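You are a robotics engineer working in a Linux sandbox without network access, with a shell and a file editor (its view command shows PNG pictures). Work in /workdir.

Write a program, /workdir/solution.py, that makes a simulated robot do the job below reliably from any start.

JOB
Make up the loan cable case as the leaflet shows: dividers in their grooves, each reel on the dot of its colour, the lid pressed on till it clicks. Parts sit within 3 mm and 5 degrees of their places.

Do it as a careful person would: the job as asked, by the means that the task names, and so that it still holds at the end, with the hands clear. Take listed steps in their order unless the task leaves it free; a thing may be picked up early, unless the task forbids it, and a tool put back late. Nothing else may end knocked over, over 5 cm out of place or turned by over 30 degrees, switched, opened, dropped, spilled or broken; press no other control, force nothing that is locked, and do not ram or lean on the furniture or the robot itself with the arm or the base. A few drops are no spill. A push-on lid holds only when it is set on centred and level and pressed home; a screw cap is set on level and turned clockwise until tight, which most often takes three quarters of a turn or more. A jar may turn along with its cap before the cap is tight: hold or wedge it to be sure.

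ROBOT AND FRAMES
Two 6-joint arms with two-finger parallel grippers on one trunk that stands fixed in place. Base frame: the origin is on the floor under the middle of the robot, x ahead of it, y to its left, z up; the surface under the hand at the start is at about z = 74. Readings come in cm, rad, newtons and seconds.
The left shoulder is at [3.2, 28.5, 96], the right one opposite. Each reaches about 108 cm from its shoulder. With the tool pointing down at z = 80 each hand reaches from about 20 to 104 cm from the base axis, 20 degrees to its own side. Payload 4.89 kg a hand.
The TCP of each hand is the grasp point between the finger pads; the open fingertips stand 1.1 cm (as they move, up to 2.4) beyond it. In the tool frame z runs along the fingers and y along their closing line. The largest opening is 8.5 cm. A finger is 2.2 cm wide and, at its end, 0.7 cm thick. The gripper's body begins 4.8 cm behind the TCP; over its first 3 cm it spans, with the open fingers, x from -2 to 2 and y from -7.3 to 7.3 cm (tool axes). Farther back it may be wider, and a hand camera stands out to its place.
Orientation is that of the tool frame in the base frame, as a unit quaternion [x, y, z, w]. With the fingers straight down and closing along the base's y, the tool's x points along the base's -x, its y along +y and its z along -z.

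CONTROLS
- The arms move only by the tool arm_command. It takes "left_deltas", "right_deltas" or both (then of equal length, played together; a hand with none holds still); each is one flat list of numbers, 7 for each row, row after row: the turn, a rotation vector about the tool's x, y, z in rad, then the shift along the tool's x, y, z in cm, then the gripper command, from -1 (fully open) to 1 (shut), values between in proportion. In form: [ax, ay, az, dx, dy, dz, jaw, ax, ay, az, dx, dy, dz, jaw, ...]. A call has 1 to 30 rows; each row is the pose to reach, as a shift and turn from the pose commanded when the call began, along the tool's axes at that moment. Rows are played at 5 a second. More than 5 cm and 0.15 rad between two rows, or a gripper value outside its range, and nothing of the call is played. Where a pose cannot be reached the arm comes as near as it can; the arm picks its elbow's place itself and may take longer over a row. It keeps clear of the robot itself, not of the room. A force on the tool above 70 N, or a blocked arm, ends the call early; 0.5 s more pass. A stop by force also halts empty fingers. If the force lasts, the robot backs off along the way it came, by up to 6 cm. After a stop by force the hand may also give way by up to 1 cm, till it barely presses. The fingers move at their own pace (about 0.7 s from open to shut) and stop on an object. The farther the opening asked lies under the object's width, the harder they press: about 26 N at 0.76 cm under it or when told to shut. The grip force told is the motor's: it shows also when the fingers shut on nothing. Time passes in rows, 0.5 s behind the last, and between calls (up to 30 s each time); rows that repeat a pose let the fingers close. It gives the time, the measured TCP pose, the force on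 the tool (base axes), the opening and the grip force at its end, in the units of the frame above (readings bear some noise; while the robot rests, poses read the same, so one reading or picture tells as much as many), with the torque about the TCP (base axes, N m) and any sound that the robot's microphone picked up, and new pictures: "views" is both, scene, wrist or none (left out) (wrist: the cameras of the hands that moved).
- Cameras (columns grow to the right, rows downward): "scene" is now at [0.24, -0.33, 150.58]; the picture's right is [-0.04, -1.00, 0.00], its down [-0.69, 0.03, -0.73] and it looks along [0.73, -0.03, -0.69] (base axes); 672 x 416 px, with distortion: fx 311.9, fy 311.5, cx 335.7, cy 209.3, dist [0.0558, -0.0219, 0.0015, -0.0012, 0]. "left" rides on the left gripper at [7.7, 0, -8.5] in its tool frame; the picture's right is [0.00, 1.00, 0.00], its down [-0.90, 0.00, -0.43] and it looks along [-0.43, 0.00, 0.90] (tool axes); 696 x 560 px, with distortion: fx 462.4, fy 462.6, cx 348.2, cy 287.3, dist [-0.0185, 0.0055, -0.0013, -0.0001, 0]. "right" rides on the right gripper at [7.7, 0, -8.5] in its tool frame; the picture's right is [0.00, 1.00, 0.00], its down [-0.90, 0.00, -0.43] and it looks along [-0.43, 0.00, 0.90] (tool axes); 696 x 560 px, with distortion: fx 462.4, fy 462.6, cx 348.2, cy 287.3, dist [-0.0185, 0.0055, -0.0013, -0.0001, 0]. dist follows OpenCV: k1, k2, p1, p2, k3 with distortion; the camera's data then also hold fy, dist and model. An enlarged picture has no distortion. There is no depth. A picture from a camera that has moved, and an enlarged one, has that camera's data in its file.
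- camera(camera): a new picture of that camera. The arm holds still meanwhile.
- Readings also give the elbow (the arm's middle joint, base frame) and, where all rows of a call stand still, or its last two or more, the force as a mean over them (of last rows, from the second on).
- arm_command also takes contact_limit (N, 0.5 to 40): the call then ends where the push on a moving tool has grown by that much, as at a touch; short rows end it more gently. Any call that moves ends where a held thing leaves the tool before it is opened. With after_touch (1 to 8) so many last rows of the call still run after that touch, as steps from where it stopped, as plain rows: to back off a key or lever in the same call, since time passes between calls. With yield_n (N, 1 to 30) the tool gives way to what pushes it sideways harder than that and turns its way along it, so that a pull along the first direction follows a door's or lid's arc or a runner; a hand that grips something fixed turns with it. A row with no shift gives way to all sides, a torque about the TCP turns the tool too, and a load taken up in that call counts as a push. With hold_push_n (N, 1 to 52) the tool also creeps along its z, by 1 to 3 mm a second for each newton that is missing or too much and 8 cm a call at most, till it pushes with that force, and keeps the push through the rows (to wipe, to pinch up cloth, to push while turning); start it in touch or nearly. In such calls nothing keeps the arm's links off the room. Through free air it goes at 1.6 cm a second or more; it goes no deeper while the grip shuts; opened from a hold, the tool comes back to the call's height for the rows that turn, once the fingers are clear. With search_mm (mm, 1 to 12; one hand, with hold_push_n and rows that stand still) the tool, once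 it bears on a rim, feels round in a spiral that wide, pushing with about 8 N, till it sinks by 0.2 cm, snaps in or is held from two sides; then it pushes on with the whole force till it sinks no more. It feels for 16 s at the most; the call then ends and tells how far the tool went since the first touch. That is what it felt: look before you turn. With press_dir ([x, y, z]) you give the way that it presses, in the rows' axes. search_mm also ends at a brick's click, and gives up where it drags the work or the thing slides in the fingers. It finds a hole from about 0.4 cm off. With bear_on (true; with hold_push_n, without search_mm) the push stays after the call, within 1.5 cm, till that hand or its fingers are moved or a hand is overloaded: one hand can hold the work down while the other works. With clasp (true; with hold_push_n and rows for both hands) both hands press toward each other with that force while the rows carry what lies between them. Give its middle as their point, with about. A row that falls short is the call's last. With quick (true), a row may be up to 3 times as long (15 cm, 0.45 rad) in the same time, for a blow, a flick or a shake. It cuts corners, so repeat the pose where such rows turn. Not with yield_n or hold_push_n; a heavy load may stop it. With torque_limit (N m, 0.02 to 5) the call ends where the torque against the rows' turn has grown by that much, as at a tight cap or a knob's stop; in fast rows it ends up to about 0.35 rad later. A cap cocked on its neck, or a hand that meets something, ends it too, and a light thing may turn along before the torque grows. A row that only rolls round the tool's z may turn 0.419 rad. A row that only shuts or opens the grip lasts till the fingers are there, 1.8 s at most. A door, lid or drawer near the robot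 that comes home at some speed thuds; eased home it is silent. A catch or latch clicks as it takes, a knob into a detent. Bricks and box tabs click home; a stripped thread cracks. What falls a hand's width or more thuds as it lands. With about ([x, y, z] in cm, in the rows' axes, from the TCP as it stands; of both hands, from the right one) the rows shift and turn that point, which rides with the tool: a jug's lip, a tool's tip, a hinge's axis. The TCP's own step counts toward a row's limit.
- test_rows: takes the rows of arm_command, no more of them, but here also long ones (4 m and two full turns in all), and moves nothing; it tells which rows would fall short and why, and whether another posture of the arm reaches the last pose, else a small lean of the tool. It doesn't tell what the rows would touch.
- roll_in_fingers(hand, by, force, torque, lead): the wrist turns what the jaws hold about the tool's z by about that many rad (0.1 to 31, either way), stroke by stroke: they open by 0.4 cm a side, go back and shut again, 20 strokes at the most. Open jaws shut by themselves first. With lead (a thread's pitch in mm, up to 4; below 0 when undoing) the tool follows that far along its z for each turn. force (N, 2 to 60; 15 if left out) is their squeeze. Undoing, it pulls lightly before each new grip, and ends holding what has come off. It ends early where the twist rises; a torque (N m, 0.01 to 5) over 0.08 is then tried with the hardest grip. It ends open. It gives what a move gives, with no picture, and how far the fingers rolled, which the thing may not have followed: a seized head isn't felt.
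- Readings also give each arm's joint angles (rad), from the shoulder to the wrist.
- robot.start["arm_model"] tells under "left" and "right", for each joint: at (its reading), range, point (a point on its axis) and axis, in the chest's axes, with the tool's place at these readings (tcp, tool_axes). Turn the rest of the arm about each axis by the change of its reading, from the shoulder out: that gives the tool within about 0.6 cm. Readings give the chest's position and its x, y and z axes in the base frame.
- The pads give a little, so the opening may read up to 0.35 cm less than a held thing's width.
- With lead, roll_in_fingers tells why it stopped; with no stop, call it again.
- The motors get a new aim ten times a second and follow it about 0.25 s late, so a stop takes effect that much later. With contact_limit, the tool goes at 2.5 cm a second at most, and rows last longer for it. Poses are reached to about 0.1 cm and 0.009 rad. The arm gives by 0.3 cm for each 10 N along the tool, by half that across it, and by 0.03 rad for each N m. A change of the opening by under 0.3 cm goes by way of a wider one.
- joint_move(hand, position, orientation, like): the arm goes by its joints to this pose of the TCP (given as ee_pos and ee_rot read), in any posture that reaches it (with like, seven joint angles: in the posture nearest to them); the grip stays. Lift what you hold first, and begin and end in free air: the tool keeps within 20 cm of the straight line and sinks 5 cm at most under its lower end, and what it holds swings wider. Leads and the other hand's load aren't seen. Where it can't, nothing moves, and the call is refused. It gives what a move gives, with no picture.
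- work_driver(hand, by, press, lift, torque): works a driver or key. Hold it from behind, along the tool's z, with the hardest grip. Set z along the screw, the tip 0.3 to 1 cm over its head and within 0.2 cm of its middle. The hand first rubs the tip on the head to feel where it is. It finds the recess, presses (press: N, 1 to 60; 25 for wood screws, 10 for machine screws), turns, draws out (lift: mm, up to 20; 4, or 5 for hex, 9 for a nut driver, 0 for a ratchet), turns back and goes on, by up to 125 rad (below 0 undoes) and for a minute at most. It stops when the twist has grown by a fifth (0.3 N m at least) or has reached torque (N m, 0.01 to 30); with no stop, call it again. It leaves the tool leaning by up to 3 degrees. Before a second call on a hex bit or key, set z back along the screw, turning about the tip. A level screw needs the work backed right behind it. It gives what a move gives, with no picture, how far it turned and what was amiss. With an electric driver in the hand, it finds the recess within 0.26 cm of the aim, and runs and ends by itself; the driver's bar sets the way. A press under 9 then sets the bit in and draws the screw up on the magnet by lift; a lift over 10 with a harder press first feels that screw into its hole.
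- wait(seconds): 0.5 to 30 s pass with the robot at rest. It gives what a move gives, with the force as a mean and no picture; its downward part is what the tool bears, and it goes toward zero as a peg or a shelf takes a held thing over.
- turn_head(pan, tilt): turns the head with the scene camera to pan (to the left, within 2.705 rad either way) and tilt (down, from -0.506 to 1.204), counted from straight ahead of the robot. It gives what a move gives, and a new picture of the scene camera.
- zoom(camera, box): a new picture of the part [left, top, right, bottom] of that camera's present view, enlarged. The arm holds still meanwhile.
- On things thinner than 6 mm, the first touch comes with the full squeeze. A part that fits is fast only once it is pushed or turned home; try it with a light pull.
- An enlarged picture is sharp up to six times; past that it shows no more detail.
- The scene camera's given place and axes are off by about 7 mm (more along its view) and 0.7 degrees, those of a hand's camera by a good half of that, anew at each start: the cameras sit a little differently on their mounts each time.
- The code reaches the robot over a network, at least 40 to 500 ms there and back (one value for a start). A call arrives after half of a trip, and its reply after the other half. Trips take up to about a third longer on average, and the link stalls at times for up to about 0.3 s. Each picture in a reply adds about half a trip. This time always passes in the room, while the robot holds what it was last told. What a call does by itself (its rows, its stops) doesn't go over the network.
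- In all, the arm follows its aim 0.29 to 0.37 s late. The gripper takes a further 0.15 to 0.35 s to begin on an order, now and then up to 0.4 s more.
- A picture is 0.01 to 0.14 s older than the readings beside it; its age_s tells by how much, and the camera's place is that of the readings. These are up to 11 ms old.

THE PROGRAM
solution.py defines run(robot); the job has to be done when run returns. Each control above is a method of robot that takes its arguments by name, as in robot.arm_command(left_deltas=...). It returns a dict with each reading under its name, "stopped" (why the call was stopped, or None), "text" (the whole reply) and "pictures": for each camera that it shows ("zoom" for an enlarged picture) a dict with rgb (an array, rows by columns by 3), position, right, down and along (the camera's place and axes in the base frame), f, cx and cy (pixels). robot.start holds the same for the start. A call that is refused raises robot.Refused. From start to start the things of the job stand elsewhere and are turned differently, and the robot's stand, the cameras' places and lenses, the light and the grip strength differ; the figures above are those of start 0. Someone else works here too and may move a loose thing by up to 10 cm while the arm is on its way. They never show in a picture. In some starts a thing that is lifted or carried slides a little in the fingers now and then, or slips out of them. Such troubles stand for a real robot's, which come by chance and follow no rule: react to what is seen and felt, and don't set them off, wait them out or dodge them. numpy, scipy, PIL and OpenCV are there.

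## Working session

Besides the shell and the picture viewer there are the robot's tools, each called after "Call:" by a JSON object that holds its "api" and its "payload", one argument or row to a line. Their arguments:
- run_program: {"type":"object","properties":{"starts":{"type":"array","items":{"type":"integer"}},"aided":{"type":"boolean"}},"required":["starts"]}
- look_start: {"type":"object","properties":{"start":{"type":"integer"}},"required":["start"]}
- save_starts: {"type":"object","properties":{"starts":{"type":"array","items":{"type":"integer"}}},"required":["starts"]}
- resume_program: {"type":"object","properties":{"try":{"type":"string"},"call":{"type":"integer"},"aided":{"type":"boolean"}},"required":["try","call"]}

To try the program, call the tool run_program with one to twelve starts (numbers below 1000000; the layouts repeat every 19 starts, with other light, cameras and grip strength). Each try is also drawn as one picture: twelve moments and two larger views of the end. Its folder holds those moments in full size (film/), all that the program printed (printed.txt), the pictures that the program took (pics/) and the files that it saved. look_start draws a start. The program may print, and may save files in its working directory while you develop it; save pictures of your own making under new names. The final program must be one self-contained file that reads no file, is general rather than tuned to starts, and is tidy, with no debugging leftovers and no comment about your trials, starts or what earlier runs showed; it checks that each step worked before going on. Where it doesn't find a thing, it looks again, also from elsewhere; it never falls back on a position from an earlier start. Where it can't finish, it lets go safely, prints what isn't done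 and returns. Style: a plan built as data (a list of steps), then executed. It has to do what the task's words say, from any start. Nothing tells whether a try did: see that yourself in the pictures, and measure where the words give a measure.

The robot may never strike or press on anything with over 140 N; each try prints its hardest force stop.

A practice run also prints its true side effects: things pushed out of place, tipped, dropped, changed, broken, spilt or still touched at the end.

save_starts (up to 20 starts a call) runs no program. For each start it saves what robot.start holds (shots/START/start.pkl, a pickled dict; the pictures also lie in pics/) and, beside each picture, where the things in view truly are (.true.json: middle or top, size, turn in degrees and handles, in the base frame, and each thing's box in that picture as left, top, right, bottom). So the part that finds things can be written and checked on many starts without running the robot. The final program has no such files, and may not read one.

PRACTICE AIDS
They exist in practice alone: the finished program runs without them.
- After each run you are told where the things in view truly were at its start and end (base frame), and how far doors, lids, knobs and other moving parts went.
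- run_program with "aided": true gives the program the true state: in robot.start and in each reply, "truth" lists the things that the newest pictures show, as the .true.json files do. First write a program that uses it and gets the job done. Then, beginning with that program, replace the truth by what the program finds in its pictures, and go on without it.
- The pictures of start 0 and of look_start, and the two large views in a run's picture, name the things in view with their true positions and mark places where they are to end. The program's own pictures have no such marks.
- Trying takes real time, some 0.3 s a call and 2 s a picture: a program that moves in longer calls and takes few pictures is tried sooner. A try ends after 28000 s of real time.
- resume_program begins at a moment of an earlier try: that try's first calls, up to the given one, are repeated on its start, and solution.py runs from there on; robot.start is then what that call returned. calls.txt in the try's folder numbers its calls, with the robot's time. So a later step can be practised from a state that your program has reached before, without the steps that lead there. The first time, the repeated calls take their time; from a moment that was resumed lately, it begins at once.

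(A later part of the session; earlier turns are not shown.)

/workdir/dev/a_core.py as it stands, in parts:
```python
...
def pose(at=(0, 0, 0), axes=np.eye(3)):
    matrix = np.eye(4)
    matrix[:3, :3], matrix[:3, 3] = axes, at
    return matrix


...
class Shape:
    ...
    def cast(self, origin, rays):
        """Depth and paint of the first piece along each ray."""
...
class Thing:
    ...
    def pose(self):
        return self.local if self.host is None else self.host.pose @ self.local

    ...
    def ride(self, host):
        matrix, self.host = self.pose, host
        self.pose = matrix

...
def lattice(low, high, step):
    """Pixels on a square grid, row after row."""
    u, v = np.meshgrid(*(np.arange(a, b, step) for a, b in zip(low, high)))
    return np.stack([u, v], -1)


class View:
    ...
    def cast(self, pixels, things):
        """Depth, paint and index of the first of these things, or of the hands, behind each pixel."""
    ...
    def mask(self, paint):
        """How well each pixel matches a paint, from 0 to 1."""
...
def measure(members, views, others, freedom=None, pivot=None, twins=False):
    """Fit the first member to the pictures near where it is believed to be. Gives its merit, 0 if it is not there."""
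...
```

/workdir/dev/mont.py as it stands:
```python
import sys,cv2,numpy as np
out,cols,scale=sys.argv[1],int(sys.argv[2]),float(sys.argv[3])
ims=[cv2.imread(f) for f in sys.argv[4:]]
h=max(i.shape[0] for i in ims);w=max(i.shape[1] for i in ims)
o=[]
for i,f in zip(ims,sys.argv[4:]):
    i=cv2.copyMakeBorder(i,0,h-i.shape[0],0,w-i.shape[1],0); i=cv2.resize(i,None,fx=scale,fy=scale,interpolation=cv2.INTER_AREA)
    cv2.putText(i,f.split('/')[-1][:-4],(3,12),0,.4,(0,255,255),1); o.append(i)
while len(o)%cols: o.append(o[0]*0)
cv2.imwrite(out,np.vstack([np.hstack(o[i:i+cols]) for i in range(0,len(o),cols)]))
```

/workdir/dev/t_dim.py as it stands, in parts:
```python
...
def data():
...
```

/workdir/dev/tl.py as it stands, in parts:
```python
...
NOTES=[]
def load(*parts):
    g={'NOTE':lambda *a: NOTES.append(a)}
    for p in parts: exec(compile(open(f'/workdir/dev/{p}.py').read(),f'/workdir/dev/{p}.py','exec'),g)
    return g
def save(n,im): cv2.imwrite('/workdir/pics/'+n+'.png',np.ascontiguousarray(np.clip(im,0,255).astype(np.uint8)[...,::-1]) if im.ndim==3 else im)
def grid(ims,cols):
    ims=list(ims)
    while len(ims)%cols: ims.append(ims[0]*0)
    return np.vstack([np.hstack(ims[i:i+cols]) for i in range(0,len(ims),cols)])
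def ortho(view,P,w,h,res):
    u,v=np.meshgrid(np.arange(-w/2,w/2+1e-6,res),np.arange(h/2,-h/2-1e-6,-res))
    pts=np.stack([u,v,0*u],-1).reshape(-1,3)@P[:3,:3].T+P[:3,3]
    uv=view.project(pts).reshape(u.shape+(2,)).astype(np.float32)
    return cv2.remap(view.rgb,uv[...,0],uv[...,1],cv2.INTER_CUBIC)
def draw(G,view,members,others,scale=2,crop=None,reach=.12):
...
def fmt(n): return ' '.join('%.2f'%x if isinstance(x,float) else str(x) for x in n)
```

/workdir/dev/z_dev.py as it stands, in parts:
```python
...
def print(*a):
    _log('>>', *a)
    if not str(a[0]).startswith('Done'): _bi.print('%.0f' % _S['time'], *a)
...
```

```bash
cd /workdir; ls runs runs/008_start5; cut -c1-230 runs/008_start5/out.txt | head -150; cat dev/t_s.py dev/t_m.py
```

```text
runs:
002_start0
003_start5
004_start0
005_start0
006_start1
006_start2
006_start3
006_start4
006_start5
006_start6
006_start7
006_start8
007_start10
007_start11
007_start13
007_start9
008_start5

runs/008_start5:
calls.txt
dump00.pkl
dump01.pkl
dump02.pkl
dump03.pkl
dump04.pkl
dump05.pkl
dump06.pkl
dump07.pkl
dump08.pkl
dump09.pkl
dump10.pkl
film
film.png
out.txt
pics
printed.txt
solution.py
   2.2     play r 6  [ 58.01 -37.93  97.97] yaw -0 [0. 0.] e [ 0.01  0.07 -0.03] 0.0 w 8.53 F [-0.4, -0.7, 0.5]  
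   4.7     play l 8  [ 71.14   2.91 103.37] yaw -31 [-0.  1.] e [-0.   -0.   -0.06] 0.3 w 8.52 F [0.1, 0.2, 0.0]  
  10.5     play l 15  [53.04  0.3  93.8 ] yaw -114 [-0. -3.] e [-0.    0.02  0.07] 0.2 w 8.52 F [-0.4, -1.2, 0.1]  
  15.7     play l 14  [46.85  4.76 91.76] yaw -54 [ -0. -22.] e [-0.06 -0.06  0.01] 0.1 w 8.52 F [1.0, -0.5, -0.9]  
  20.6     play l 12  [51.83 -2.13 93.92] yaw -14 [-0.  6.] e [-0.06 -0.03 -0.  ] 0.2 w 8.52 F [0.3, -0.3, -0.5]  
  25.4     play l 12  [49.98 -3.85 93.72] yaw 41 [-0. -2.] e [-0.03 -0.   -0.01] 0.1 w 8.52 F [0.2, 0.1, 0.0]  
  26.6   calibrate left 0.04259544070087233 [0.04 0.14 0.2 ]
  30.6     play l 13  [ 83.17   4.25 102.36] yaw -26 [-0. -7.] e [-0.11 -0.01  0.01] 0.3 w 8.52 F [0.1, -0.6, -0.3]  
  36.0     play l 14  [84.09  2.5  93.8 ] yaw -98 [-0. -3.] e [-0.09  0.05  0.07] 0.3 w 8.52 F [-0.3, 1.1, -0.3]  
  41.2     play l 14  [76.99  5.19 91.8 ] yaw -38 [ -0. -23.] e [-0.07 -0.01  0.05] 0.1 w 8.52 F [0.7, -0.2, 0.5]  
  45.9     play l 11  [81.07 -0.25 93.76] yaw 2 [ 0. -3.] e [-0.1  -0.03  0.03] 0.1 w 8.52 F [-0.6, -0.7, -0.7]  
  50.3     play l 10  [82.34 -2.38 93.81] yaw 56 [ 0. -3.] e [-0.01 -0.05  0.08] 0.2 w 8.52 F [-0.3, 0.0, 0.1]  
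  51.5   calibrate left 0.9853896103896104 [-0.08  0.19  0.2 ]
  56.7     play l 19  [ 80.6   27.56 103.41] yaw -54 [-0.  0.] e [-0.05 -0.   -0.02] 0.1 w 8.52 F [0.0, 0.1, 0.8]  
  61.7     play l 13  [ 78.61  21.36 103.4 ] yaw 16 [-0.  0.] e [ 0.05 -0.05 -0.03] 0.2 w 8.52 F [-0.2, 0.6, 0.3]  
  63.0   measure stand sup 0.81 n 1122 share 0.67 bal 63.4 [71.95 24.25 75.  ] err [-0.05  0.05  0.  ] yaw 0.2 tilt 0.0/0
  63.0   LOCATE stand False 
  63.0   measure white reel sup 0.00 n 0 share 0.63 bal 6.6 [59.27 24.17 78.79] err [-9.43 43.77  3.39] yaw 6.5 tilt 152.1/0
  63.0   measure white reel sup 0.00 n 0 share 0.96 bal 14.6 [57.85 22.56 79.64] err [-10.85  42.16   4.24] yaw 130.5 tilt 153.4/0
  63.0   measure white reel sup 0.00 n 0 share 0.72 bal 11.5 [56.84 23.33 74.97] err [-11.86  42.93  -0.43] yaw -19.5 tilt 145.5/0
  63.0   measure white reel sup 0.16 n 9 share 0.83 bal 15.1 [58.12 21.97 77.8 ] err [-10.58  41.57   2.4 ] yaw -139.4 tilt 150.0/0
  63.0   LOCATE white reel False 
  63.0   LOCATE green reel False 
  63.0   LOCATE yellow reel False 
  63.0   LOCATE red reel False 
  63.0   measure orange reel sup 0.74 n 37 share 0.65 bal 2.4 [95.27 -8.87 79.87] err [-1.23  8.73  4.47] yaw -64.1 tilt 144.7/0
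  63.0   measure orange reel sup 0.59 n 37 share 0.52 bal 0.4 [ 93.61 -11.23  79.97] err [-2.89  6.37  4.57] yaw 95.6 tilt 165.5/0
  63.0   measure orange reel sup 0.91 n 69 share 0.70 bal 5.7 [ 95.44 -14.86  77.52] err [-1.06  2.74  2.12] yaw 22.8 tilt 17.3/0
  63.0   measure orange reel sup 1.00 n 81 share 0.69 bal 5.6 [ 96.43 -17.5   75.57] err [-0.07  0.1   0.17] yaw 2.3 tilt 2.5/0
  63.0   LOCATE orange reel True err [-1.06  2.74  2.12] yaw 22.8 tilt 17.3/0
  63.0   LOCATE blue reel False 
  63.0   measure lid sup 0.95 n 1218 share 0.96 bal 38.4 [90.05 25.9  75.37] err [-0.05 -0.    0.07] yaw -0.2 tilt 0.7/0
  63.0   measure lid sup 0.95 n 1219 share 0.96 bal 38.4 [90.05 25.9  75.37] err [-0.05 -0.    0.07] yaw -0.2 tilt 0.7/0
  63.0   LOCATE lid True err [-0.05 -0.    0.07] yaw -0.2 tilt 0.7/0
  71.0     play l 9  [57.91 38.   97.88] yaw 0 [ 0. -0.] e [-0.09  0.   -0.12] 0.3 w 8.52 F [-0.5, -0.7, -0.2]  
  74.4     play r 13  [ 78.78  -3.19 105.17] yaw 28 [0. 1.] e [-0.11 -0.05 -0.06] 0.1 w 8.53 F [0.6, -0.2, 0.5]  
  79.7     play r 13  [84.58 -3.06 93.74] yaw 98 [-0. -3.] e [ 0.04 -0.01  0.01] 0.2 w 8.53 F [1.2, -0.3, 0.8]  
  84.9     play r 14  [77.42 -5.75 91.78] yaw 38 [ -0. -22.] e [ 0.02 -0.    0.03] 0.2 w 8.53 F [-0.2, 0.2, -0.7]  
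  89.5     play r 11  [81.56 -0.39 93.71] yaw -2 [ 0. -2.] e [ 0.   -0.03 -0.02] 0.3 w 8.53 F [0.0, -0.1, -0.3]  
  94.0     play r 10  [82.78  1.75 93.68] yaw -57 [-0. -2.] e [ 0.03  0.01 -0.05] 0.1 w 8.53 F [1.0, 0.4, -0.8]  
  95.2   calibrate right 0.9983766233766234 [-0.12  0.05 -0.83]
 100.3     play r 19  [ 80.67 -27.54 103.39] yaw 54 [0. 1.] e [ 0.02  0.02 -0.04] 0.3 w 8.53 F [0.2, -0.7, 0.9]  
 105.4     play r 13  [ 78.57 -21.38 103.41] yaw -16 [0. 0.] e [ 0.01  0.03 -0.02] 0.2 w 8.53 F [-0.1, 0.5, -0.6]  
 106.7   measure stand sup 0.00 n 0 share 0.17 bal -0.2 [69.44 24.35 75.  ] err [-2.56  0.15  0.  ] yaw -75.2 tilt 0.0/0
 106.7   measure stand sup 0.00 n 0 share 0.21 bal 0.0 [66.93 23.69 75.  ] err [-5.07 -0.51  0.  ] yaw -75.7 tilt 0.0/0
 106.7   measure stand sup 0.00 n 0 share 0.17 bal 0.2 [66.66 24.16 75.  ] err [-5.34 -0.04 -0.  ] yaw 17.6 tilt 0.0/0
 106.7   LOCATE stand False 
 106.7   measure white reel sup 0.74 n 324 share 0.79 bal 25.5 [ 68.65 -19.65  75.45] err [-0.05 -0.05  0.05] yaw 175.9 tilt 2.1/0
 106.7   measure white reel sup 0.73 n 322 share 0.79 bal 24.9 [ 68.66 -19.65  75.46] err [-0.04 -0.05  0.06] yaw 174.7 tilt 2.0/0
 106.7   LOCATE white reel True err [-0.05 -0.05  0.05] yaw 175.9 tilt 2.1/0
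 106.7   measure green reel sup 0.95 n 384 share 0.90 bal 33.4 [ 81.8  -18.24  75.39] err [-0.    0.06 -0.01] yaw 0.1 tilt 4.2/0
 106.7   measure green reel sup 0.95 n 391 share 0.90 bal 33.1 [ 81.8  -18.25  75.38] err [ 0.    0.05 -0.02] yaw 2.1 tilt 4.5/0
 106.7   measure green reel sup 0.85 n 401 share 0.87 bal 30.0 [ 81.85 -18.28  75.11] err [ 0.05  0.02 -0.29] yaw 4.1 tilt 9.9/0
 106.7   measure green reel sup 0.96 n 390 share 0.90 bal 33.2 [ 81.8  -18.23  75.35] err [ 0.    0.07 -0.05] yaw 0.2 tilt 1.0/0
 106.7   LOCATE green reel True err [ 0.    0.07 -0.05] yaw 0.2 tilt 1.0/0
 106.7   measure yellow reel sup 0.94 n 414 share 0.78 bal 24.4 [ 70.89 -31.3   75.41] err [-0.01 -0.1   0.01] yaw 0.7 tilt 1.6/0
 106.7   measure yellow reel sup 0.94 n 412 share 0.78 bal 24.4 [ 70.89 -31.31  75.4 ] err [-0.01 -0.11  0.  ] yaw 0.6 tilt 1.9/0
 106.7   measure yellow reel sup 0.93 n 418 share 0.78 bal 24.7 [ 70.89 -31.3   75.39] err [-0.01 -0.1  -0.01] yaw 0.8 tilt 2.5/0
 106.7   measure yellow reel sup 0.94 n 416 share 0.78 bal 25.1 [ 70.89 -31.3   75.41] err [-0.01 -0.1   0.01] yaw 0.7 tilt 1.5/0
 106.7   LOCATE yellow reel True err [-0.01 -0.1   0.01] yaw 0.7 tilt 1.5/0
 106.7   measure red reel sup 0.93 n 404 share 0.90 bal 33.9 [ 83.93 -32.67  75.45] err [ 0.03 -0.07  0.05] yaw 2.1 tilt 4.0/0
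 106.7   measure red reel sup 0.93 n 403 share 0.91 bal 34.9 [ 83.94 -32.67  75.43] err [ 0.04 -0.07  0.03] yaw 2.0 tilt 3.5/0
 106.7   LOCATE red reel True err [ 0.04 -0.07  0.03] yaw 2.0 tilt 3.5/0
 106.7   measure blue reel sup 0.85 n 334 share 0.90 bal 33.8 [ 95.56 -33.25  75.47] err [ 0.06 -0.05  0.07] yaw -0.5 tilt 0.9/0
 106.7   measure blue reel sup 0.85 n 332 share 0.90 bal 33.9 [ 95.56 -33.25  75.47] err [ 0.06 -0.05  0.07] yaw 0.2 tilt 0.4/0
 106.7   measure blue reel sup 0.48 n 180 share 0.75 bal 21.5 [ 95.35 -33.38  74.9 ] err [-0.15 -0.18 -0.5 ] yaw 7.4 tilt 44.5/0
 106.7   LOCATE blue reel True err [ 0.06 -0.05  0.07] yaw 0.2 tilt 0.4/0
 114.9     play r 9  [ 58.08 -37.93  97.89] yaw -0 [-0.  0.] e [ 0.08  0.07 -0.11] 0.1 w 8.53 F [0.0, 0.7, 0.8]  
 118.8     play l 15  [ 75.67   4.95 101.5 ] yaw -86 [0. 1.] e [ 0.02 -0.04 -0.03] 0.3 w 8.52 F [-0.7, 0.4, 0.2]  
 123.4     play l 11  [ 69.64   3.72 101.03] yaw -31 [ 0. -4.] e [-0.03 -0.08  0.04] 0.2 w 8.52 F [-0.1, -0.6, 0.2]  
 128.0     play l 11  [ 71.33  -2.01 101.51] yaw 24 [0. 0.] e [-0.1   0.03 -0.02] 0.2 w 8.52 F [-0.3, -0.2, 0.1]  
 129.3   measure stand sup 0.92 n 596 share 0.93 bal 115.7 [71.97 24.3  75.  ] err [-0.03  0.1   0.  ] yaw 0.4 tilt 0.0/0
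 129.3   LOCATE stand True err [-0.03  0.1   0.  ] yaw 0.4 tilt 0.0/0
 135.2     play l 15  [71.49 25.09 90.83] yaw -60 [0. 0.] e [-0.05  0.04  0.12] 0.2 w 8.52 F [0.8, 0.5, -0.2]  
 140.8     play l 16  [71.15 23.88 90.72] yaw 30 [-0.  0.] e [-0.07  0.01  0.01] 0.2 w 8.52 F [0.4, -0.2, -0.5]  
 142.1   measure stand sup 0.92 n 1030 share 0.92 bal 154.9 [72.02 24.26 75.  ] err [0.02 0.06 0.  ] yaw 0.3 tilt 0.0/0
 142.1   LOCATE stand True err [0.02 0.06 0.  ] yaw 0.3 tilt 0.0/0
 142.1 >> Done: find the case and the parts.
 146.4     play l 15  [76.13 25.37 91.74] yaw -59 [0. 1.] e [-0.01  0.04  0.04] 0.3 w 8.52 F [-1.3, -0.1, 0.5]  
 152.0     play l 16  [75.93 24.38 91.73] yaw 31 [-0.  1.] e [ 0.02 -0.02  0.03] 0.1 w 8.52 F [0.0, 0.3, -0.4]  
 153.3   measure stand sup 0.81 n 985 share 0.77 bal 97.2 [72.   24.27 75.  ] err [-0.    0.07  0.  ] yaw 0.2 tilt 0.0/0
 153.3   LOCATE stand True err [-0.    0.07  0.  ] yaw 0.2 tilt 0.0/0
 153.3   measure long divider sup 0.97 n 263 share 0.87 bal 22.0 [76.5  24.75 76.55] err [0.   0.05 0.05] yaw 0.2 tilt 1.2/0
 153.3   LOCATE long divider True err [0.   0.05 0.05] yaw 0.2 tilt 1.2/0
 153.3   pick long divider left (np.float64(-83.76911511038487), array([-0.02,  0.  , -0.  ])) [-0.    0.    2.15] (0.3, 2.4, np.float64(1.7763568394002505e-15), False)
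 159.3     play l 19  [76.32 24.69 83.18] yaw -84 [-1.  0.] e [-0.05 -0.02 -0.01] 0.2 w 2.39 F [-0.4, -0.7, 0.6]  
 160.6   measure long divider sup 0.99 n 156 share 0.99 bal 4.7 [76.46 25.   76.55] err [-0.04  0.3   0.05] yaw 0.2 tilt 1.2/0
 162.1     play l 2  [76.27 24.95 81.29] yaw -84 [-1.  0.] e [-0.09 -0.03  0.09] 0.4 w 2.39 F [-0.5, 0.5, 0.1]  
 164.6     play l 8 {'contact_limit': 3} [76.37 24.99 78.74] yaw -84 [-1.  0.] e [-0.04 -0.01  0.04] 0.4 w 2.39 F [0.1, -0.1, 0.1]  
 166.7     play l 3  [76.37 24.99 78.74] yaw -84 [-1.  0.] e [-0.04 -0.01  0.04] 0.4 w 0.26 F [-1.1, -0.6, -1.1]  
 168.4     play l 4  [76.46 25.   83.33] yaw -84 [-1.  0.] e [0.05 0.   0.03] 0.2 w 0.26 F [0.5, -0.9, -0.1]  
 169.6   measure long divider sup 1.00 n 72 share 0.78 bal 2.1 [76.51 25.01 81.16] err [0.01 0.31 0.06] yaw 0.3 tilt 1.1/1
 173.4     play l 13  [83.81 -0.52 82.47] yaw -64 [ 0. -0.] e [-0.04 -0.04  0.12] 0.1 w 0.26 F [-0.1, 0.5, -1.1]  
 176.5     play r 11  [ 68.59  -7.96 101.11] yaw 26 [ -0. -27.] e [ 0.   -0.02  0.03] 0.2 w 8.53 F [1.0, -0.5, 0.1]  
 177.8   measure case sup 0.97 n 710 share 0.93 bal 66.5 [83.88 -0.49 75.8 ] err [-0.02  0.01  0.  ] yaw -0.1 tilt 0.0/0
 177.8   LOCATE case True err [-0.02  0.01  0.  ] yaw -0.1 tilt 0.0/0
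 177.8   measure long divider sup 0.94 n 257 share 0.93 bal 32.7 [83.97 -0.73 80.27] err [-0.03 -0.03  0.07] yaw 0.1 tilt 0.3/0
 181.0     play l 8  [83.79 -0.31 81.6 ] yaw -64 [0. 0.] e [ 0.05 -0.04  0.03] 0.1 w 0.26 F [0.1, 0.3, -1.4]  
 181.0   settle [ 0.05 -0.03  0.03] [-0.04 -0.12  0.07]
 183.7     play l 9  [83.7  -0.23 81.54] yaw -64 [ 0. -0.] e [-0.    0.01 -0.01] 0.4 w 0.26 F [-0.1, 0.1, 0.2]  
 183.7   settle [-0.06  0.02 -0.03] [-0.09  0.45 -0.09]
 186.3     play l 9  [83.75 -0.27 81.59] yaw -64 [-0.  0.] e [0.01 0.01 0.01] 0.2 w 0.26 F [0.9, -0.5, 0.1]  
 186.3   settle [-0.   -0.01  0.02] [ 0.06 -0.18 -0.09]
 188.0     play l 4 {'contact_limit': 5} [83.74 -0.25 80.55] yaw -64 [-0.  0.] e [0.   0.03 0.04] 0.2 w 0.26 F [0.2, 0.4, 0.2]  
 189.3   measure case sup 0.98 n 691 share 0.91 bal 52.4 [83.89 -0.48 75.8 ] err [-0.01  0.02  0.  ] yaw -0.0 tilt 0.0/0
 189.3   LOCATE case True err [-0.01  0.02  0.  ] yaw -0.0 tilt 0.0/0
 189.3   measure long divider sup 0.92 n 253 share 0.96 bal 32.5 [83.88 -0.46 78.3 ] err [0.08 0.04 0.  ] yaw -0.1 tilt 0.3/0
 189.3   STAGE long divider 2.6 [-0.03  0.01  0.  ] [ 0.1   0.31 -0.08]
 192.8     play l 10 {'contact_limit': 5} [83.79 -0.29 77.95] yaw -64 [0. 0.] e [ 0.05 -0.01  0.65] 0.3 w 0.26 F [0.4, 0.4, 1.6] stopped in row 10 (left hand): the force on the tool changed by as much as  
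 194.1   measure case sup 0.94 n 574 share 0.90 bal 48.9 [83.87 -0.53 75.8 ] err [-0.03 -0.03  0.  ] yaw -0.1 tilt 0.0/0
 194.1   LOCATE case True err [-0.03 -0.03  0.  ] yaw -0.1 tilt 0.0/0
 194.1   measure long divider sup 0.91 n 247 share 0.94 bal 29.0 [83.93 -0.48 75.71] err [0.03 0.02 0.01] yaw -0.1 tilt 0.3/0
 194.1   STAGE long divider 0 [-0.02  0.07  0.01] [0.12 0.27 0.07]
 196.7     play l 3  [83.79 -0.29 77.96] yaw -64 [-0.  0.] e [ 0.05 -0.01  0.01] 0.2 w 1.58 F [0.3, -0.7, 0.2]  
 198.2     play l 3  [83.8  -0.28 81.98] yaw -64 [-0.  0.] e [0.05 0.04 0.03] 0.2 w 1.58 F [0.7, -0.7, 0.8]  
 202.1     play l 15  [57.97 37.97 98.02] yaw -0 [0. 0.] e [-0.03 -0.03  0.02] 0.0 w 8.49 F [0.9, 0.1, 0.1]  
 205.5     play r 13  [83.74 -1.2  90.94] yaw 73 [-0.  0.] e [ 0.01 -0.07  0.03] 0.1 w 8.53 F [-0.4, 0.1, -0.3]  
 211.2     play r 16  [83.31 -0.27 90.93] yaw -17 [-0.  0.] e [0.03 0.01 0.02] 0.2 w 8.53 F [-0.9, 0.1, 0.3]  
 212.4   measure case sup 0.98 n 1533 share 0.87 bal 107.0 [83.86 -0.5  75.8 ] err [-0.04  0.    0.  ] yaw -0.1 tilt 0.0/0
 212.4   LOCATE case True err [-0.04  0.    0.  ] yaw -0.1 tilt 0.0/0
 212.4   measure long divider sup 0.94 n 334 share 0.83 bal 20.2 [83.9  -0.51 75.81] err [ 0.   -0.01  0.11] yaw -0.2 tilt 2.2/0
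 212.4   LOCATE long divider True err [ 0.   -0.01  0.11] yaw -0.2 tilt 2.2/0
 212.4 >> Done: put the long divider into its grooves.
 216.6     play r 14  [ 57.93 -38.07  97.92] yaw 0 [-0. -0.] e [-0.07 -0.07 -0.08] 0.5 w 8.53 F [-0.5, -0.4, -0.3]  
 219.7     play l 11  [71.64 24.79 91.67] yaw -60 [0. 0.] e [-0.02 -0.07 -0.03] 0.3 w 8.49 F [0.5, 0.5, 0.2]  
 225.3     play l 16  [71.43 23.95 91.69] yaw 30 [0. 1.] e [ 0.02  0.02 -0.01] 0.4 w 8.49 F [-0.5, 0.1, -0.6]  
 226.6   measure stand sup 0.87 n 802 share 0.92 bal 128.8 [72.01 24.26 75.  ] err [0.01 0.06 0.  ] yaw 0.3 tilt 0.0/0
 226.6   LOCATE stand True err [0.01 0.06 0.  ] yaw 0.3 tilt 0.0/0
 226.6   measure first short divider sup 0.95 n 151 share 0.83 bal 13.2 [72.04 24.25 76.44] err [ 0.04  0.05 -0.06] yaw 0.2 tilt 0.1/0
 226.6   LOCATE first short divider True err [ 0.04  0.05 -0.06] yaw 0.2 tilt 0.1/0
 226.6   pick first short divider left (np.float64(-83.75154736753674), array([-0.,  0.,  0.])) [2.2  0.   2.15] (0.3, 2.4, np.float64(1.0999999999999979), False)
 232.6     play l 19  [72.32 22.07 83.12] yaw -84 [0. 0.] e [0.05 0.01 0.04] 0.4 w 2.45 F [0.1, 0.5, -0.3]  
 233.8   measure first short divider sup 0.99 n 130 share 0.99 bal 3.5 [72.02 24.2  76.44] err [ 0.02 -0.   -0.06] yaw 0.3 tilt 0.1/0
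 235.4     play l 2  [72.35 22.09 81.09] yaw -84 [0. 0.] e [0.09 0.08 0.  ] 0.4 w 2.45 F [0.3, 0.7, -0.2]  
 237.9     play l 8 {'contact_limit': 3} [72.35 21.97 78.58] yaw -84 [0. 0.] e [ 0.09 -0.04 -0.01] 0.4 w 2.45 F [0.5, 0.0, 0.1]  
 239.8     play l 3  [72.34 21.97 78.58] yaw -84 [ 0. -0.] e [ 0.08 -0.04 -0.01] 0.3 w 0.27 F [0.2, 0.1, -0.4]  
 241.4     play l 4  [72.26 22.08 83.18] yaw -84 [ 0. -0.] e [-0.    0.07 -0.01] 0.3 w 0.27 F [0.5, -0.6, -1.1]  
 242.7   measure first short divider sup 0.99 n 77 share 0.80 bal 1.8 [72.04 24.26 81.02] err [ 0.04 -0.04 -0.08] yaw 0.4 tilt 0.2/0
 246.7     play l 14  [83.33 -4.42 82.38] yaw -154 [ 0. -0.] e [0.01 0.02 0.04] 0.2 w 0.27 F [-0.4, 0.0, 0.1]  
 251.8     play r 21  [ 87.71 -15.89  96.87] yaw 101 [  0. -27.] e [ 0.04 -0.04  0.04] 0.4 w 8.53 F [0.4, -0.5, -0.5]  
 253.0   measure case sup 0.84 n 801 share 0.71 bal 44.2 [83.86 -0.51 75.8 ] err [-0.04 -0.01  0.  ] yaw -0.1 tilt 0.0/0
 253.0   LOCATE case True err [-0.04 -0.01  0.  ] yaw -0.1 tilt 0.0/0
 253.0   measure first short divider sup 0.92 n 178 share 0.89 bal 17.4 [85.37 -3.51 80.33] err [-0.03 -0.01  0.03] yaw -0.3 tilt 0.2/0
 256.2     play l 8  [83.31 -4.46 81.32] yaw -154 [ 0. -0.] e [ 0.05  0.01 -0.02] 0.2 w 0.27 F [0.4, 0.8, 0.3]  
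 256.2   settle [-0.05 -0.01 -0.02] [-0.15  0.06 -0.16]
 258.9     play l 9  [83.23 -4.48 81.3 ] yaw -154 [-0.  0.] e [ 0.01 -0.01 -0.06] 0.4 w 0.27 F [0.6, 0.9, -0.5]  
 258.9   settle [ 0.03  0.   -0.04] [ 0.06 -0.36 -0.05]
 261.6     play l 9  [83.27 -4.49 81.43] yaw -154 [-0. -0.] e [ 0.02 -0.03  0.03] 0.2 w 0.27 F [-0.7, 0.1, -0.4]  
 261.6   settle [ 0.   -0.02  0.09] [-0.04  0.09  0.07]
 264.3     play l 9  [83.29 -4.45 81.34] yaw -154 [-0. -0.] e [ 0.05 -0.01  0.02] 0.3 w 0.27 F [-0.4, -0.4, 0.2]  
from tl import *
G=load('a_core'); globals().update(G)
MOUNT=pose((7.69,0,-8.45),Rotation.from_euler('xyz',(-25.5,0,90),degrees=True).as_matrix())
def ee(r,h): return pose(r[h+'_ee_pos'],Rotation.from_quat(r[h+'_ee_rot']).as_matrix())
def V(r,h,m,b=None): return View(r['pictures'][h],ee(r,h),m,[Thing('hand',hand_shape(round(r[h+'_gripper_width'],1)),ee(r,h))],b)
def rep(th,t,t0,ok):
    print('  ',th.name,ok,'%.1fs'%(time.time()-t0),*([] if th.pose is None else [th.middle-t['centre'],'yaw %.1f'%wrap(bearing(th.pose[:,0])-t['yaw']),'tilt %.1f'%angle(th.pose[:3,2],Z)]),' | '.join(fmt(n[2:]) for n in NOTES)); NOTES.clear()
for s in (9,10,11,13):
    log=pickle.load(open(f'/workdir/runs/007_start{s}/log.pkl','rb'))
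    T={t['name']:t for t in log[0]['truth']}
    print(s); M={};B={}
    for h in ('left','right'):
        views=[V(r,h,MOUNT) for r in log[1:] if r['tag']=='cal' and h in r['pictures']]
        B[h]=np.median([v.balance for v in views],0)
        case=Thing('case',CASE,upright=True); t0=time.time(); case.pose=SAME; case.pose=candidates([case],views[:1],[],3000)[0]; choose_twin([case],views[:1],[]); ok=1; rep(case,T['loan cable case'],t0,ok)
        M[h],sup=calibrate(views,MOUNT,case,[]); rep(case,T['loan cable case'],t0,sup)
    views=[V(r,'left',M['left'],B['left']) for r in log[1:] if r['tag']=='divider stand'][::2]
    stand=Thing('stand',STAND,SAME,True); ds=[Thing('div',sh,pose((0,y,2.5))) for sh,y in ((LONG_DIVIDER,4.5),(SHORT_DIVIDER,0),(SHORT_DIVIDER,-4.5))]
    for d in ds: d.ride(stand)
    t0=time.time(); ok=search([stand]+ds,views,[case]); rep(stand,T['divider stand'],t0,ok)
    lv=[V(r,'left',M['left'],B['left']) for r in log[1:] if r['tag']=='clear case lid'][::2]
    lid=Thing('lid',LID); t0=time.time(); ok=search([lid],lv,[case,stand]+ds); rep(lid,T['clear case lid'],t0,ok)
    for d in ds:
        t=min([t for t in log[0]['truth'] if t['name'].endswith('divider')],key=lambda t:norm(d.middle-t['centre']))
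        oth=[case,stand]+[x for x in ds if x is not d]+([lid] if ok else [])
        t0=time.time(); k=measure([d],views,oth); rep(d,t,t0,k>0)
        t0=time.time(); k=search([d],views,oth); rep(d,t,t0,k)
    for c in DOTS:
        n=c+' cable reel'; rv=[V(r,'right',M['right'],B['right']) for r in log[1:] if r['tag']==n]
        if not rv: continue
        th=Thing(c,reel_shape(c)); t0=time.time(); ok=search([th],rv,[case]); rep(th,[t for r in log[1:] if r['tag']==n for t in r['truth'] if t['name']==n][-1],t0,ok)
from t_dim import *
D=data(); ims=[]
for s,n,views,P,case in D:
    if s in (9,13) and ('white' in n or 'lid' in n):
        for v in views[:2]:
            p='white' if 'white' in n else 'clear'
            ims+= [cv2.resize(np.clip(v.rgb*110/v.balance,0,255),None,fx=.6,fy=.6), cv2.resize(np.dstack([v.mask(p),v.mask('olive'),v.mask('dark')*.6])*255,None,fx=.6,fy=.6)]
save('m',grid(ims,4))
```

```bash
cd /workdir/dev; cat >> tl.py <<'EOF'
def undump(G,path):
    d=pickle.load(open(path,'rb'))
    def shape(t):
        n=t['name']
        if n=='hand': return G['Shape']([G['Piece'](*p) for p in t['pieces']])
        if n=='case': return G['CASE']
        if n=='stand': return G['STAND']
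        if n=='lid': return G['LID']
        if 'long' in n: return G['LONG_DIVIDER']
        if 'short' in n: return G['SHORT_DIVIDER']
        return G['reel_shape'](n.split()[0])
    th=lambda t: G['Thing'](t['name'],shape(t),t['pose'],t['upright'])
    members=[th(t) for t in d['members']]; others=[th(t) for t in d['others']]
    for m in members[1:]:
        if m.local is not None: m.ride(members[0])
    views=[G['View'](v,v['carrier'],np.linalg.inv(v['carrier'])@v['pose'],[th(h) for h in v['hands']],v['balance']) for v in d['views']]
    return members,views,others,d['truth']
def shares(G,members,views,others):
    out={}
    for vi,view in enumerate(views):
        px=G['lattice']((0,0),view.size,3).reshape(-1,2); depth,paints,index=view.cast(px,members+others)
        for p in {h for m in members for h in m.shape.hues}:
            mine=(paints==p)&(index<len(members))
            if mine.any(): out[vi,p]=(round(float(view.mask(p)[px[mine,1],px[mine,0]].mean()),2),int(mine.sum()))
    return out
EOF
cat > t_d.py <<'EOF'
from tl import *
G=load('a_core'); globals().update(G)
ims=[]
for f in sys.argv[1:]:
    members,views,others,truth=undump(G,f)
    print(f,members[0].name,measure(members,views,others),[fmt(n[2:]) for n in NOTES]); NOTES.clear()
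    print(sorted(shares(G,members,views,others).items()))
    for v in views[:3]:
        hs=members[0].shape.hues
        ims+=[cv2.resize(draw(G,v,members,others,1),None,fx=.7,fy=.7,interpolation=cv2.INTER_AREA), cv2.resize(np.dstack([v.mask(hs[0]),v.mask('olive'),v.mask('dark')*.6])*255,None,fx=.7,fy=.7).astype(np.uint8)]
save('d',grid(ims,4))
EOF
python t_d.py ../runs/008_start5/dump00.pkl ../runs/008_start5/dump05.pkl
```

```text
../runs/008_start5/dump00.pkl case 0 ['0.83 686.46 0.69 34.98']
[((0, 'blue'), (0.95, 331)), ((0, 'green'), (0.98, 602)), ((0, 'grey'), (0.65, 16781)), ((0, 'olive'), (0.83, 2815)), ((0, 'orange'), (0.0, 340)), ((0, 'red'), (0.97, 339)), ((0, 'white'), (0.0, 606)), ((0, 'yellow'), (0.91, 426)), ((1, 'blue'), (1.0, 21)), ((1, 'green'), (0.0, 2)), ((1, 'grey'), (0.73, 1336)), ((1, 'olive'), (0.58, 89)), ((1, 'orange'), (0.0, 1)), ((1, 'red'), (0.98, 83)), ((1, 'white'), (0.0, 72))]
../runs/008_start5/dump05.pkl case 0 ['0.86 825.20 0.70 41.26']
[((0, 'blue'), (0.94, 288)), ((0, 'green'), (0.96, 485)), ((0, 'grey'), (0.68, 14892)), ((0, 'olive'), (0.81, 2193)), ((0, 'orange'), (0.0, 288)), ((0, 'red'), (0.94, 290)), ((0, 'white'), (0.0, 477)), ((0, 'yellow'), (0.92, 482)), ((1, 'blue'), (0.94, 27)), ((1, 'green'), (1.0, 48)), ((1, 'grey'), (0.78, 1399)), ((1, 'olive'), (0.64, 107)), ((1, 'orange'), (0.85, 54)), ((1, 'red'), (0.98, 81)), ((1, 'white'), (0.0, 74))]
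```

View /workdir/pics/d.png

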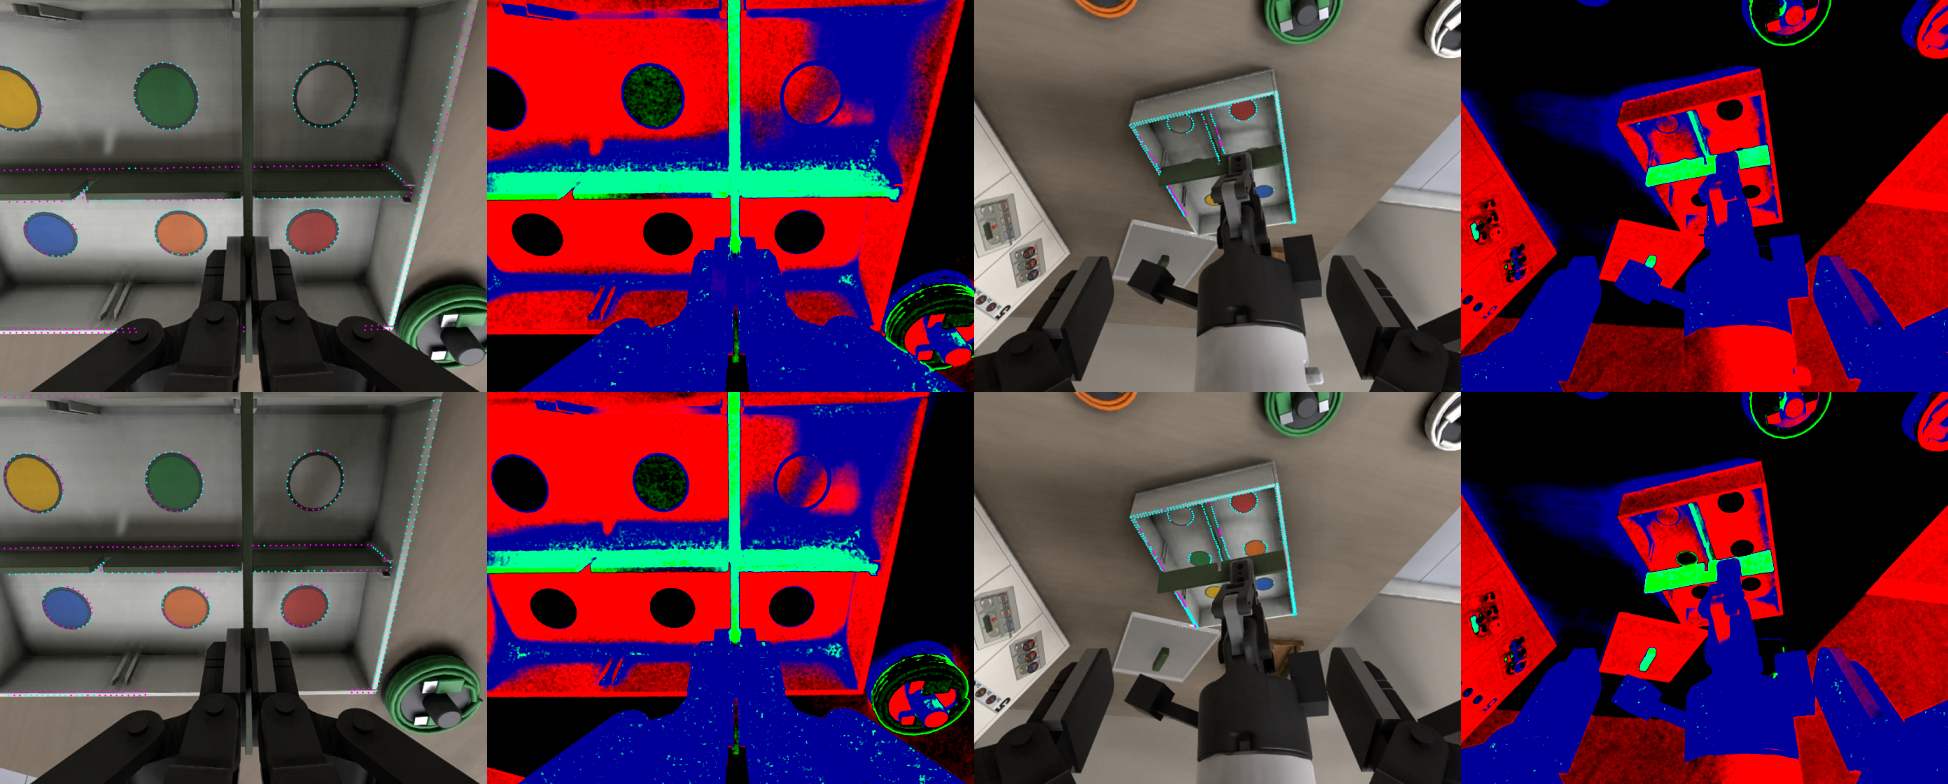

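```bash
cd /workdir/dev; df -h /workdir | tail -1; du -sh ../runs/008_start5; ls ../runs/008_start5/pics | head -20; head -20 ../runs/008_start5/calls.txt | cut -c1-150; cat > t_c.py <<'EOF'
from tl import *
G=load('a_core'); globals().update(G)
for f in sys.argv[1:]:
    members,views,others,truth=undump(G,f)
    for vi,view in enumerate(views):
        px=lattice((0,0),view.size,3).reshape(-1,2); depth,paints,index=view.cast(px,members+others)
        for p in sorted(set(paints)):
            mine=paints==p
            if mine.sum()>15: print(vi,p,mine.sum(),*[np.percentile(c[px[mine,1],px[mine,0]],(10,50,90)) for c in view.colour])
EOF
python t_c.py ../runs/008_start5/dump05.pkl; python mont.py /workdir/pics/a.png 3 0.6 $(ls ../runs/008_start5/pics/*left.png | head -3)
```

```text
/dev/vda        252G  2.5G   79G   3% /
62M	../runs/008_start5
000_left.json
000_left.png
000_right.json
000_right.png
000_scene.json
000_scene.png
005_left.json
005_left.png
009_left.json
009_left.png
013_left.json
013_left.png
016_left.json
016_left.png
020_left.json
020_left.png
024_left.json
024_left.png
028_left.json
028_left.png
1 2.2 s arm_command
2 4.7 s arm_command
3 6.0 s wait
4 6.2 s camera
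5 10.5 s arm_command
6 11.8 s wait
7 12.0 s camera
8 15.7 s arm_command
9 17.0 s wait
10 17.2 s camera
11 20.6 s arm_command
12 21.8 s wait
13 22.0 s camera
14 25.4 s arm_command
15 26.6 s wait
16 26.8 s camera
17 30.6 s arm_command
18 31.9 s wait
19 32.0 s camera
20 36.0 s arm_command
0  6249 [41.98 46.77 52.57] [0.12 0.14 0.16] [-0.11  0.17  0.25]
0 blue 288 [233.53 235.17 237.34] [0.53 0.6  0.62] [0.17 0.33 0.37]
0 dark 569 [ 51.15 144.09 277.86] [0.03 0.1  0.55] [-2.09 -0.49  0.17]
0 green 1144 [134.56 142.61 144.49] [0.5  0.75 1.  ] [-1.07 -0.16  0.28]
0 grey 14892 [ 76.04  91.36 110.98] [0.02 0.04 0.11] [-0.67  0.03  0.43]
0 metal 78 [144.06 224.21 272.05] [0.03 0.04 0.71] [-1.47 -0.03  1.18]
0 olive 3019 [ 96.89 110.3  120.61] [0.12 0.24 0.33] [-1.29 -0.84 -0.22]
0 orange 288 [34.27 36.81 38.05] [0.55 0.64 0.66] [0.39 0.54 0.57]
0 outline 576 [  7.87 106.52 238.67] [0.01 0.05 0.5 ] [-0.97 -0.22  0.3 ]
0 red 290 [1.61 3.11 4.33] [0.67 0.76 0.79] [0.16 0.3  0.37]
0 rim 974 [61.45 74.06 86.85] [0.02 0.05 0.07] [0.01 0.15 0.68]
0 vague 9042 [ 34.43  58.99 101.5 ] [0.05 0.11 0.15] [-1.9  -1.3   0.23]
0 wall 5016 [72.51 86.16 98.74] [0.05 0.07 0.1 ] [-0.82 -0.25  0.1 ]
0 white 477 [62.7  72.36 80.44] [0.06 0.08 0.1 ] [-0.33 -0.25 -0.09]
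0 yellow 482 [76.71 77.74 78.28] [0.89 1.1  1.14] [0.37 0.46 0.48]
1  24818 [45.93 51.5  59.15] [0.06 0.15 0.19] [-0.21  0.17  0.43]
1 blue 27 [226.5  228.55 234.96] [0.39 0.76 0.78] [0.09 0.3  0.36]
1 clear 122 [-23.27  41.9   61.04] [0.01 0.02 0.04] [0.17 0.34 0.43]
1 dark 718 [ 43.89  55.52 260.35] [0.04 0.15 0.28] [-1.12 -0.12  0.19]
1 green 409 [140.75 143.81 144.96] [0.63 0.79 1.03] [-0.36  0.11  0.34]
1 grey 1399 [ 87.02 101.92 121.01] [0.02 0.04 0.08] [-0.37  0.06  0.35]
1 metal 168 [ 44.52  55.56 253.9 ] [0.01 0.06 0.16] [-0.09  0.19  0.83]
1 olive 610 [104.35 110.38 114.69] [0.15 0.35 0.4 ] [-0.76 -0.62 -0.29]
1 orange 584 [43.33 48.83 53.42] [0.15 0.16 0.97] [0.08 0.16 0.47]
1 outline 55 [  3.76  41.75 141.2 ] [0.07 0.22 0.44] [-0.58 -0.14  0.06]
1 red 81 [3.66 5.38 6.6 ] [0.66 0.9  0.93] [0.13 0.26 0.32]
1 rim 222 [ 66.67  86.64 108.28] [0.02 0.04 0.07] [0.09 0.46 0.62]
1 vague 12684 [10.12 48.7  69.92] [0.04 0.09 0.18] [-1.58 -1.    0.24]
1 wall 1155 [ 61.68  74.64 104.7 ] [0.04 0.07 0.09] [-0.25  0.07  0.18]
1 white 316 [39.07 62.44 79.78] [0.01 0.06 0.14] [-0.33 -0.01  0.85]
1 wood 16 [47.29 53.79 58.92] [0.29 0.52 0.64] [-0.54 -0.41  0.  ]
```

View /workdir/pics/a.png

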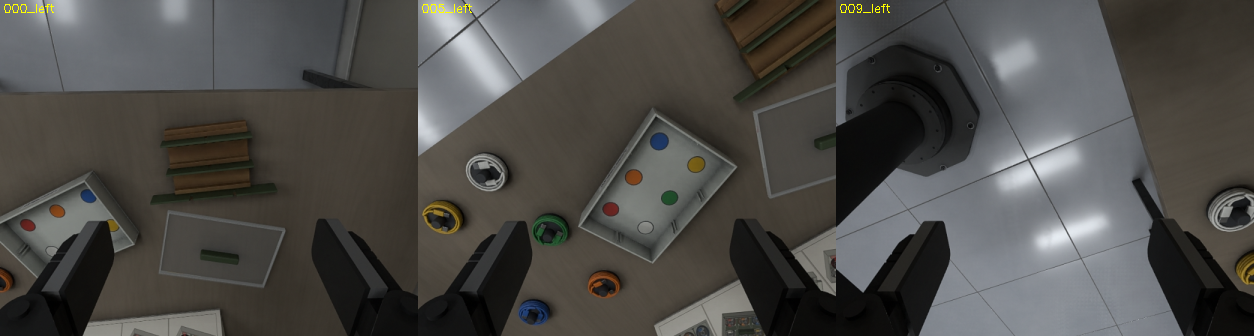

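```bash
cd /workdir/dev; sed -n 1,30p t_dim.py; cat > t_w.py <<'EOF'
from t_dim import *
D=data(); ims=[]
for s,n,views,P,case in D:
    if 'white' in n or ('blue' in n and s in (9,)):
        for v in views[:3]:
            im=ortho(v,P@pose((0,0,1.6)),7,7,0.025); ims.append(np.clip(im*90/v.balance,0,255))
save('w',grid(ims,6))
EOF
python t_w.py
```

```text
from tl import *
G=load('a_core'); globals().update(G)
MOUNT=pose((7.69,0,-8.45),Rotation.from_euler('xyz',(-25.5,0,90),degrees=True).as_matrix())
def ee(r,h): return pose(r[h+'_ee_pos'],Rotation.from_quat(r[h+'_ee_rot']).as_matrix())
def V(r,h,m,b=None): return View(r['pictures'][h],ee(r,h),m,[Thing('hand',hand_shape(round(r[h+'_gripper_width'],1)),ee(r,h))],b)
def data():
  D=[]
  for s in (9,10,11,13):
    log=pickle.load(open(f'/workdir/runs/007_start{s}/log.pkl','rb'))
    T={t['name']:t for t in log[0]['truth']}; M={};B={}
    for h in ('left','right'):
        views=[V(r,h,MOUNT) for r in log[1:] if r['tag']=='cal' and h in r['pictures']]
        B[h]=np.median([v.balance for v in views],0); t=T['loan cable case']
        case=Thing('case',CASE,pose((*t['centre'][:2],74))@turn(Z,t['yaw']),upright=True)
        M[h],sup=calibrate(views,MOUNT,case,[])
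    for n in T:
        rs=[r for r in log[1:] if r['tag']==n]
        if not rs: continue
        h='right' if 'reel' in n else 'left'
        t=[t for t in rs[-1]['truth'] if t['name']==n][0]
        D.append((s,n,[V(r,h,M[h],B[h]) for r in rs],pose((*t['centre'][:2],74))@turn(Z,t['yaw']),case))
  return D
if __name__=='__main__':
  D=data()
  from collections import defaultdict
  for kind in ('reel','lid'):
    R=defaultdict(list); ims=[]
    for s,n,views,P,case in D:
        if kind not in n: continue
        th=Thing(n,reel_shape(n.split()[0]) if kind=='reel' else LID,P,True)
```

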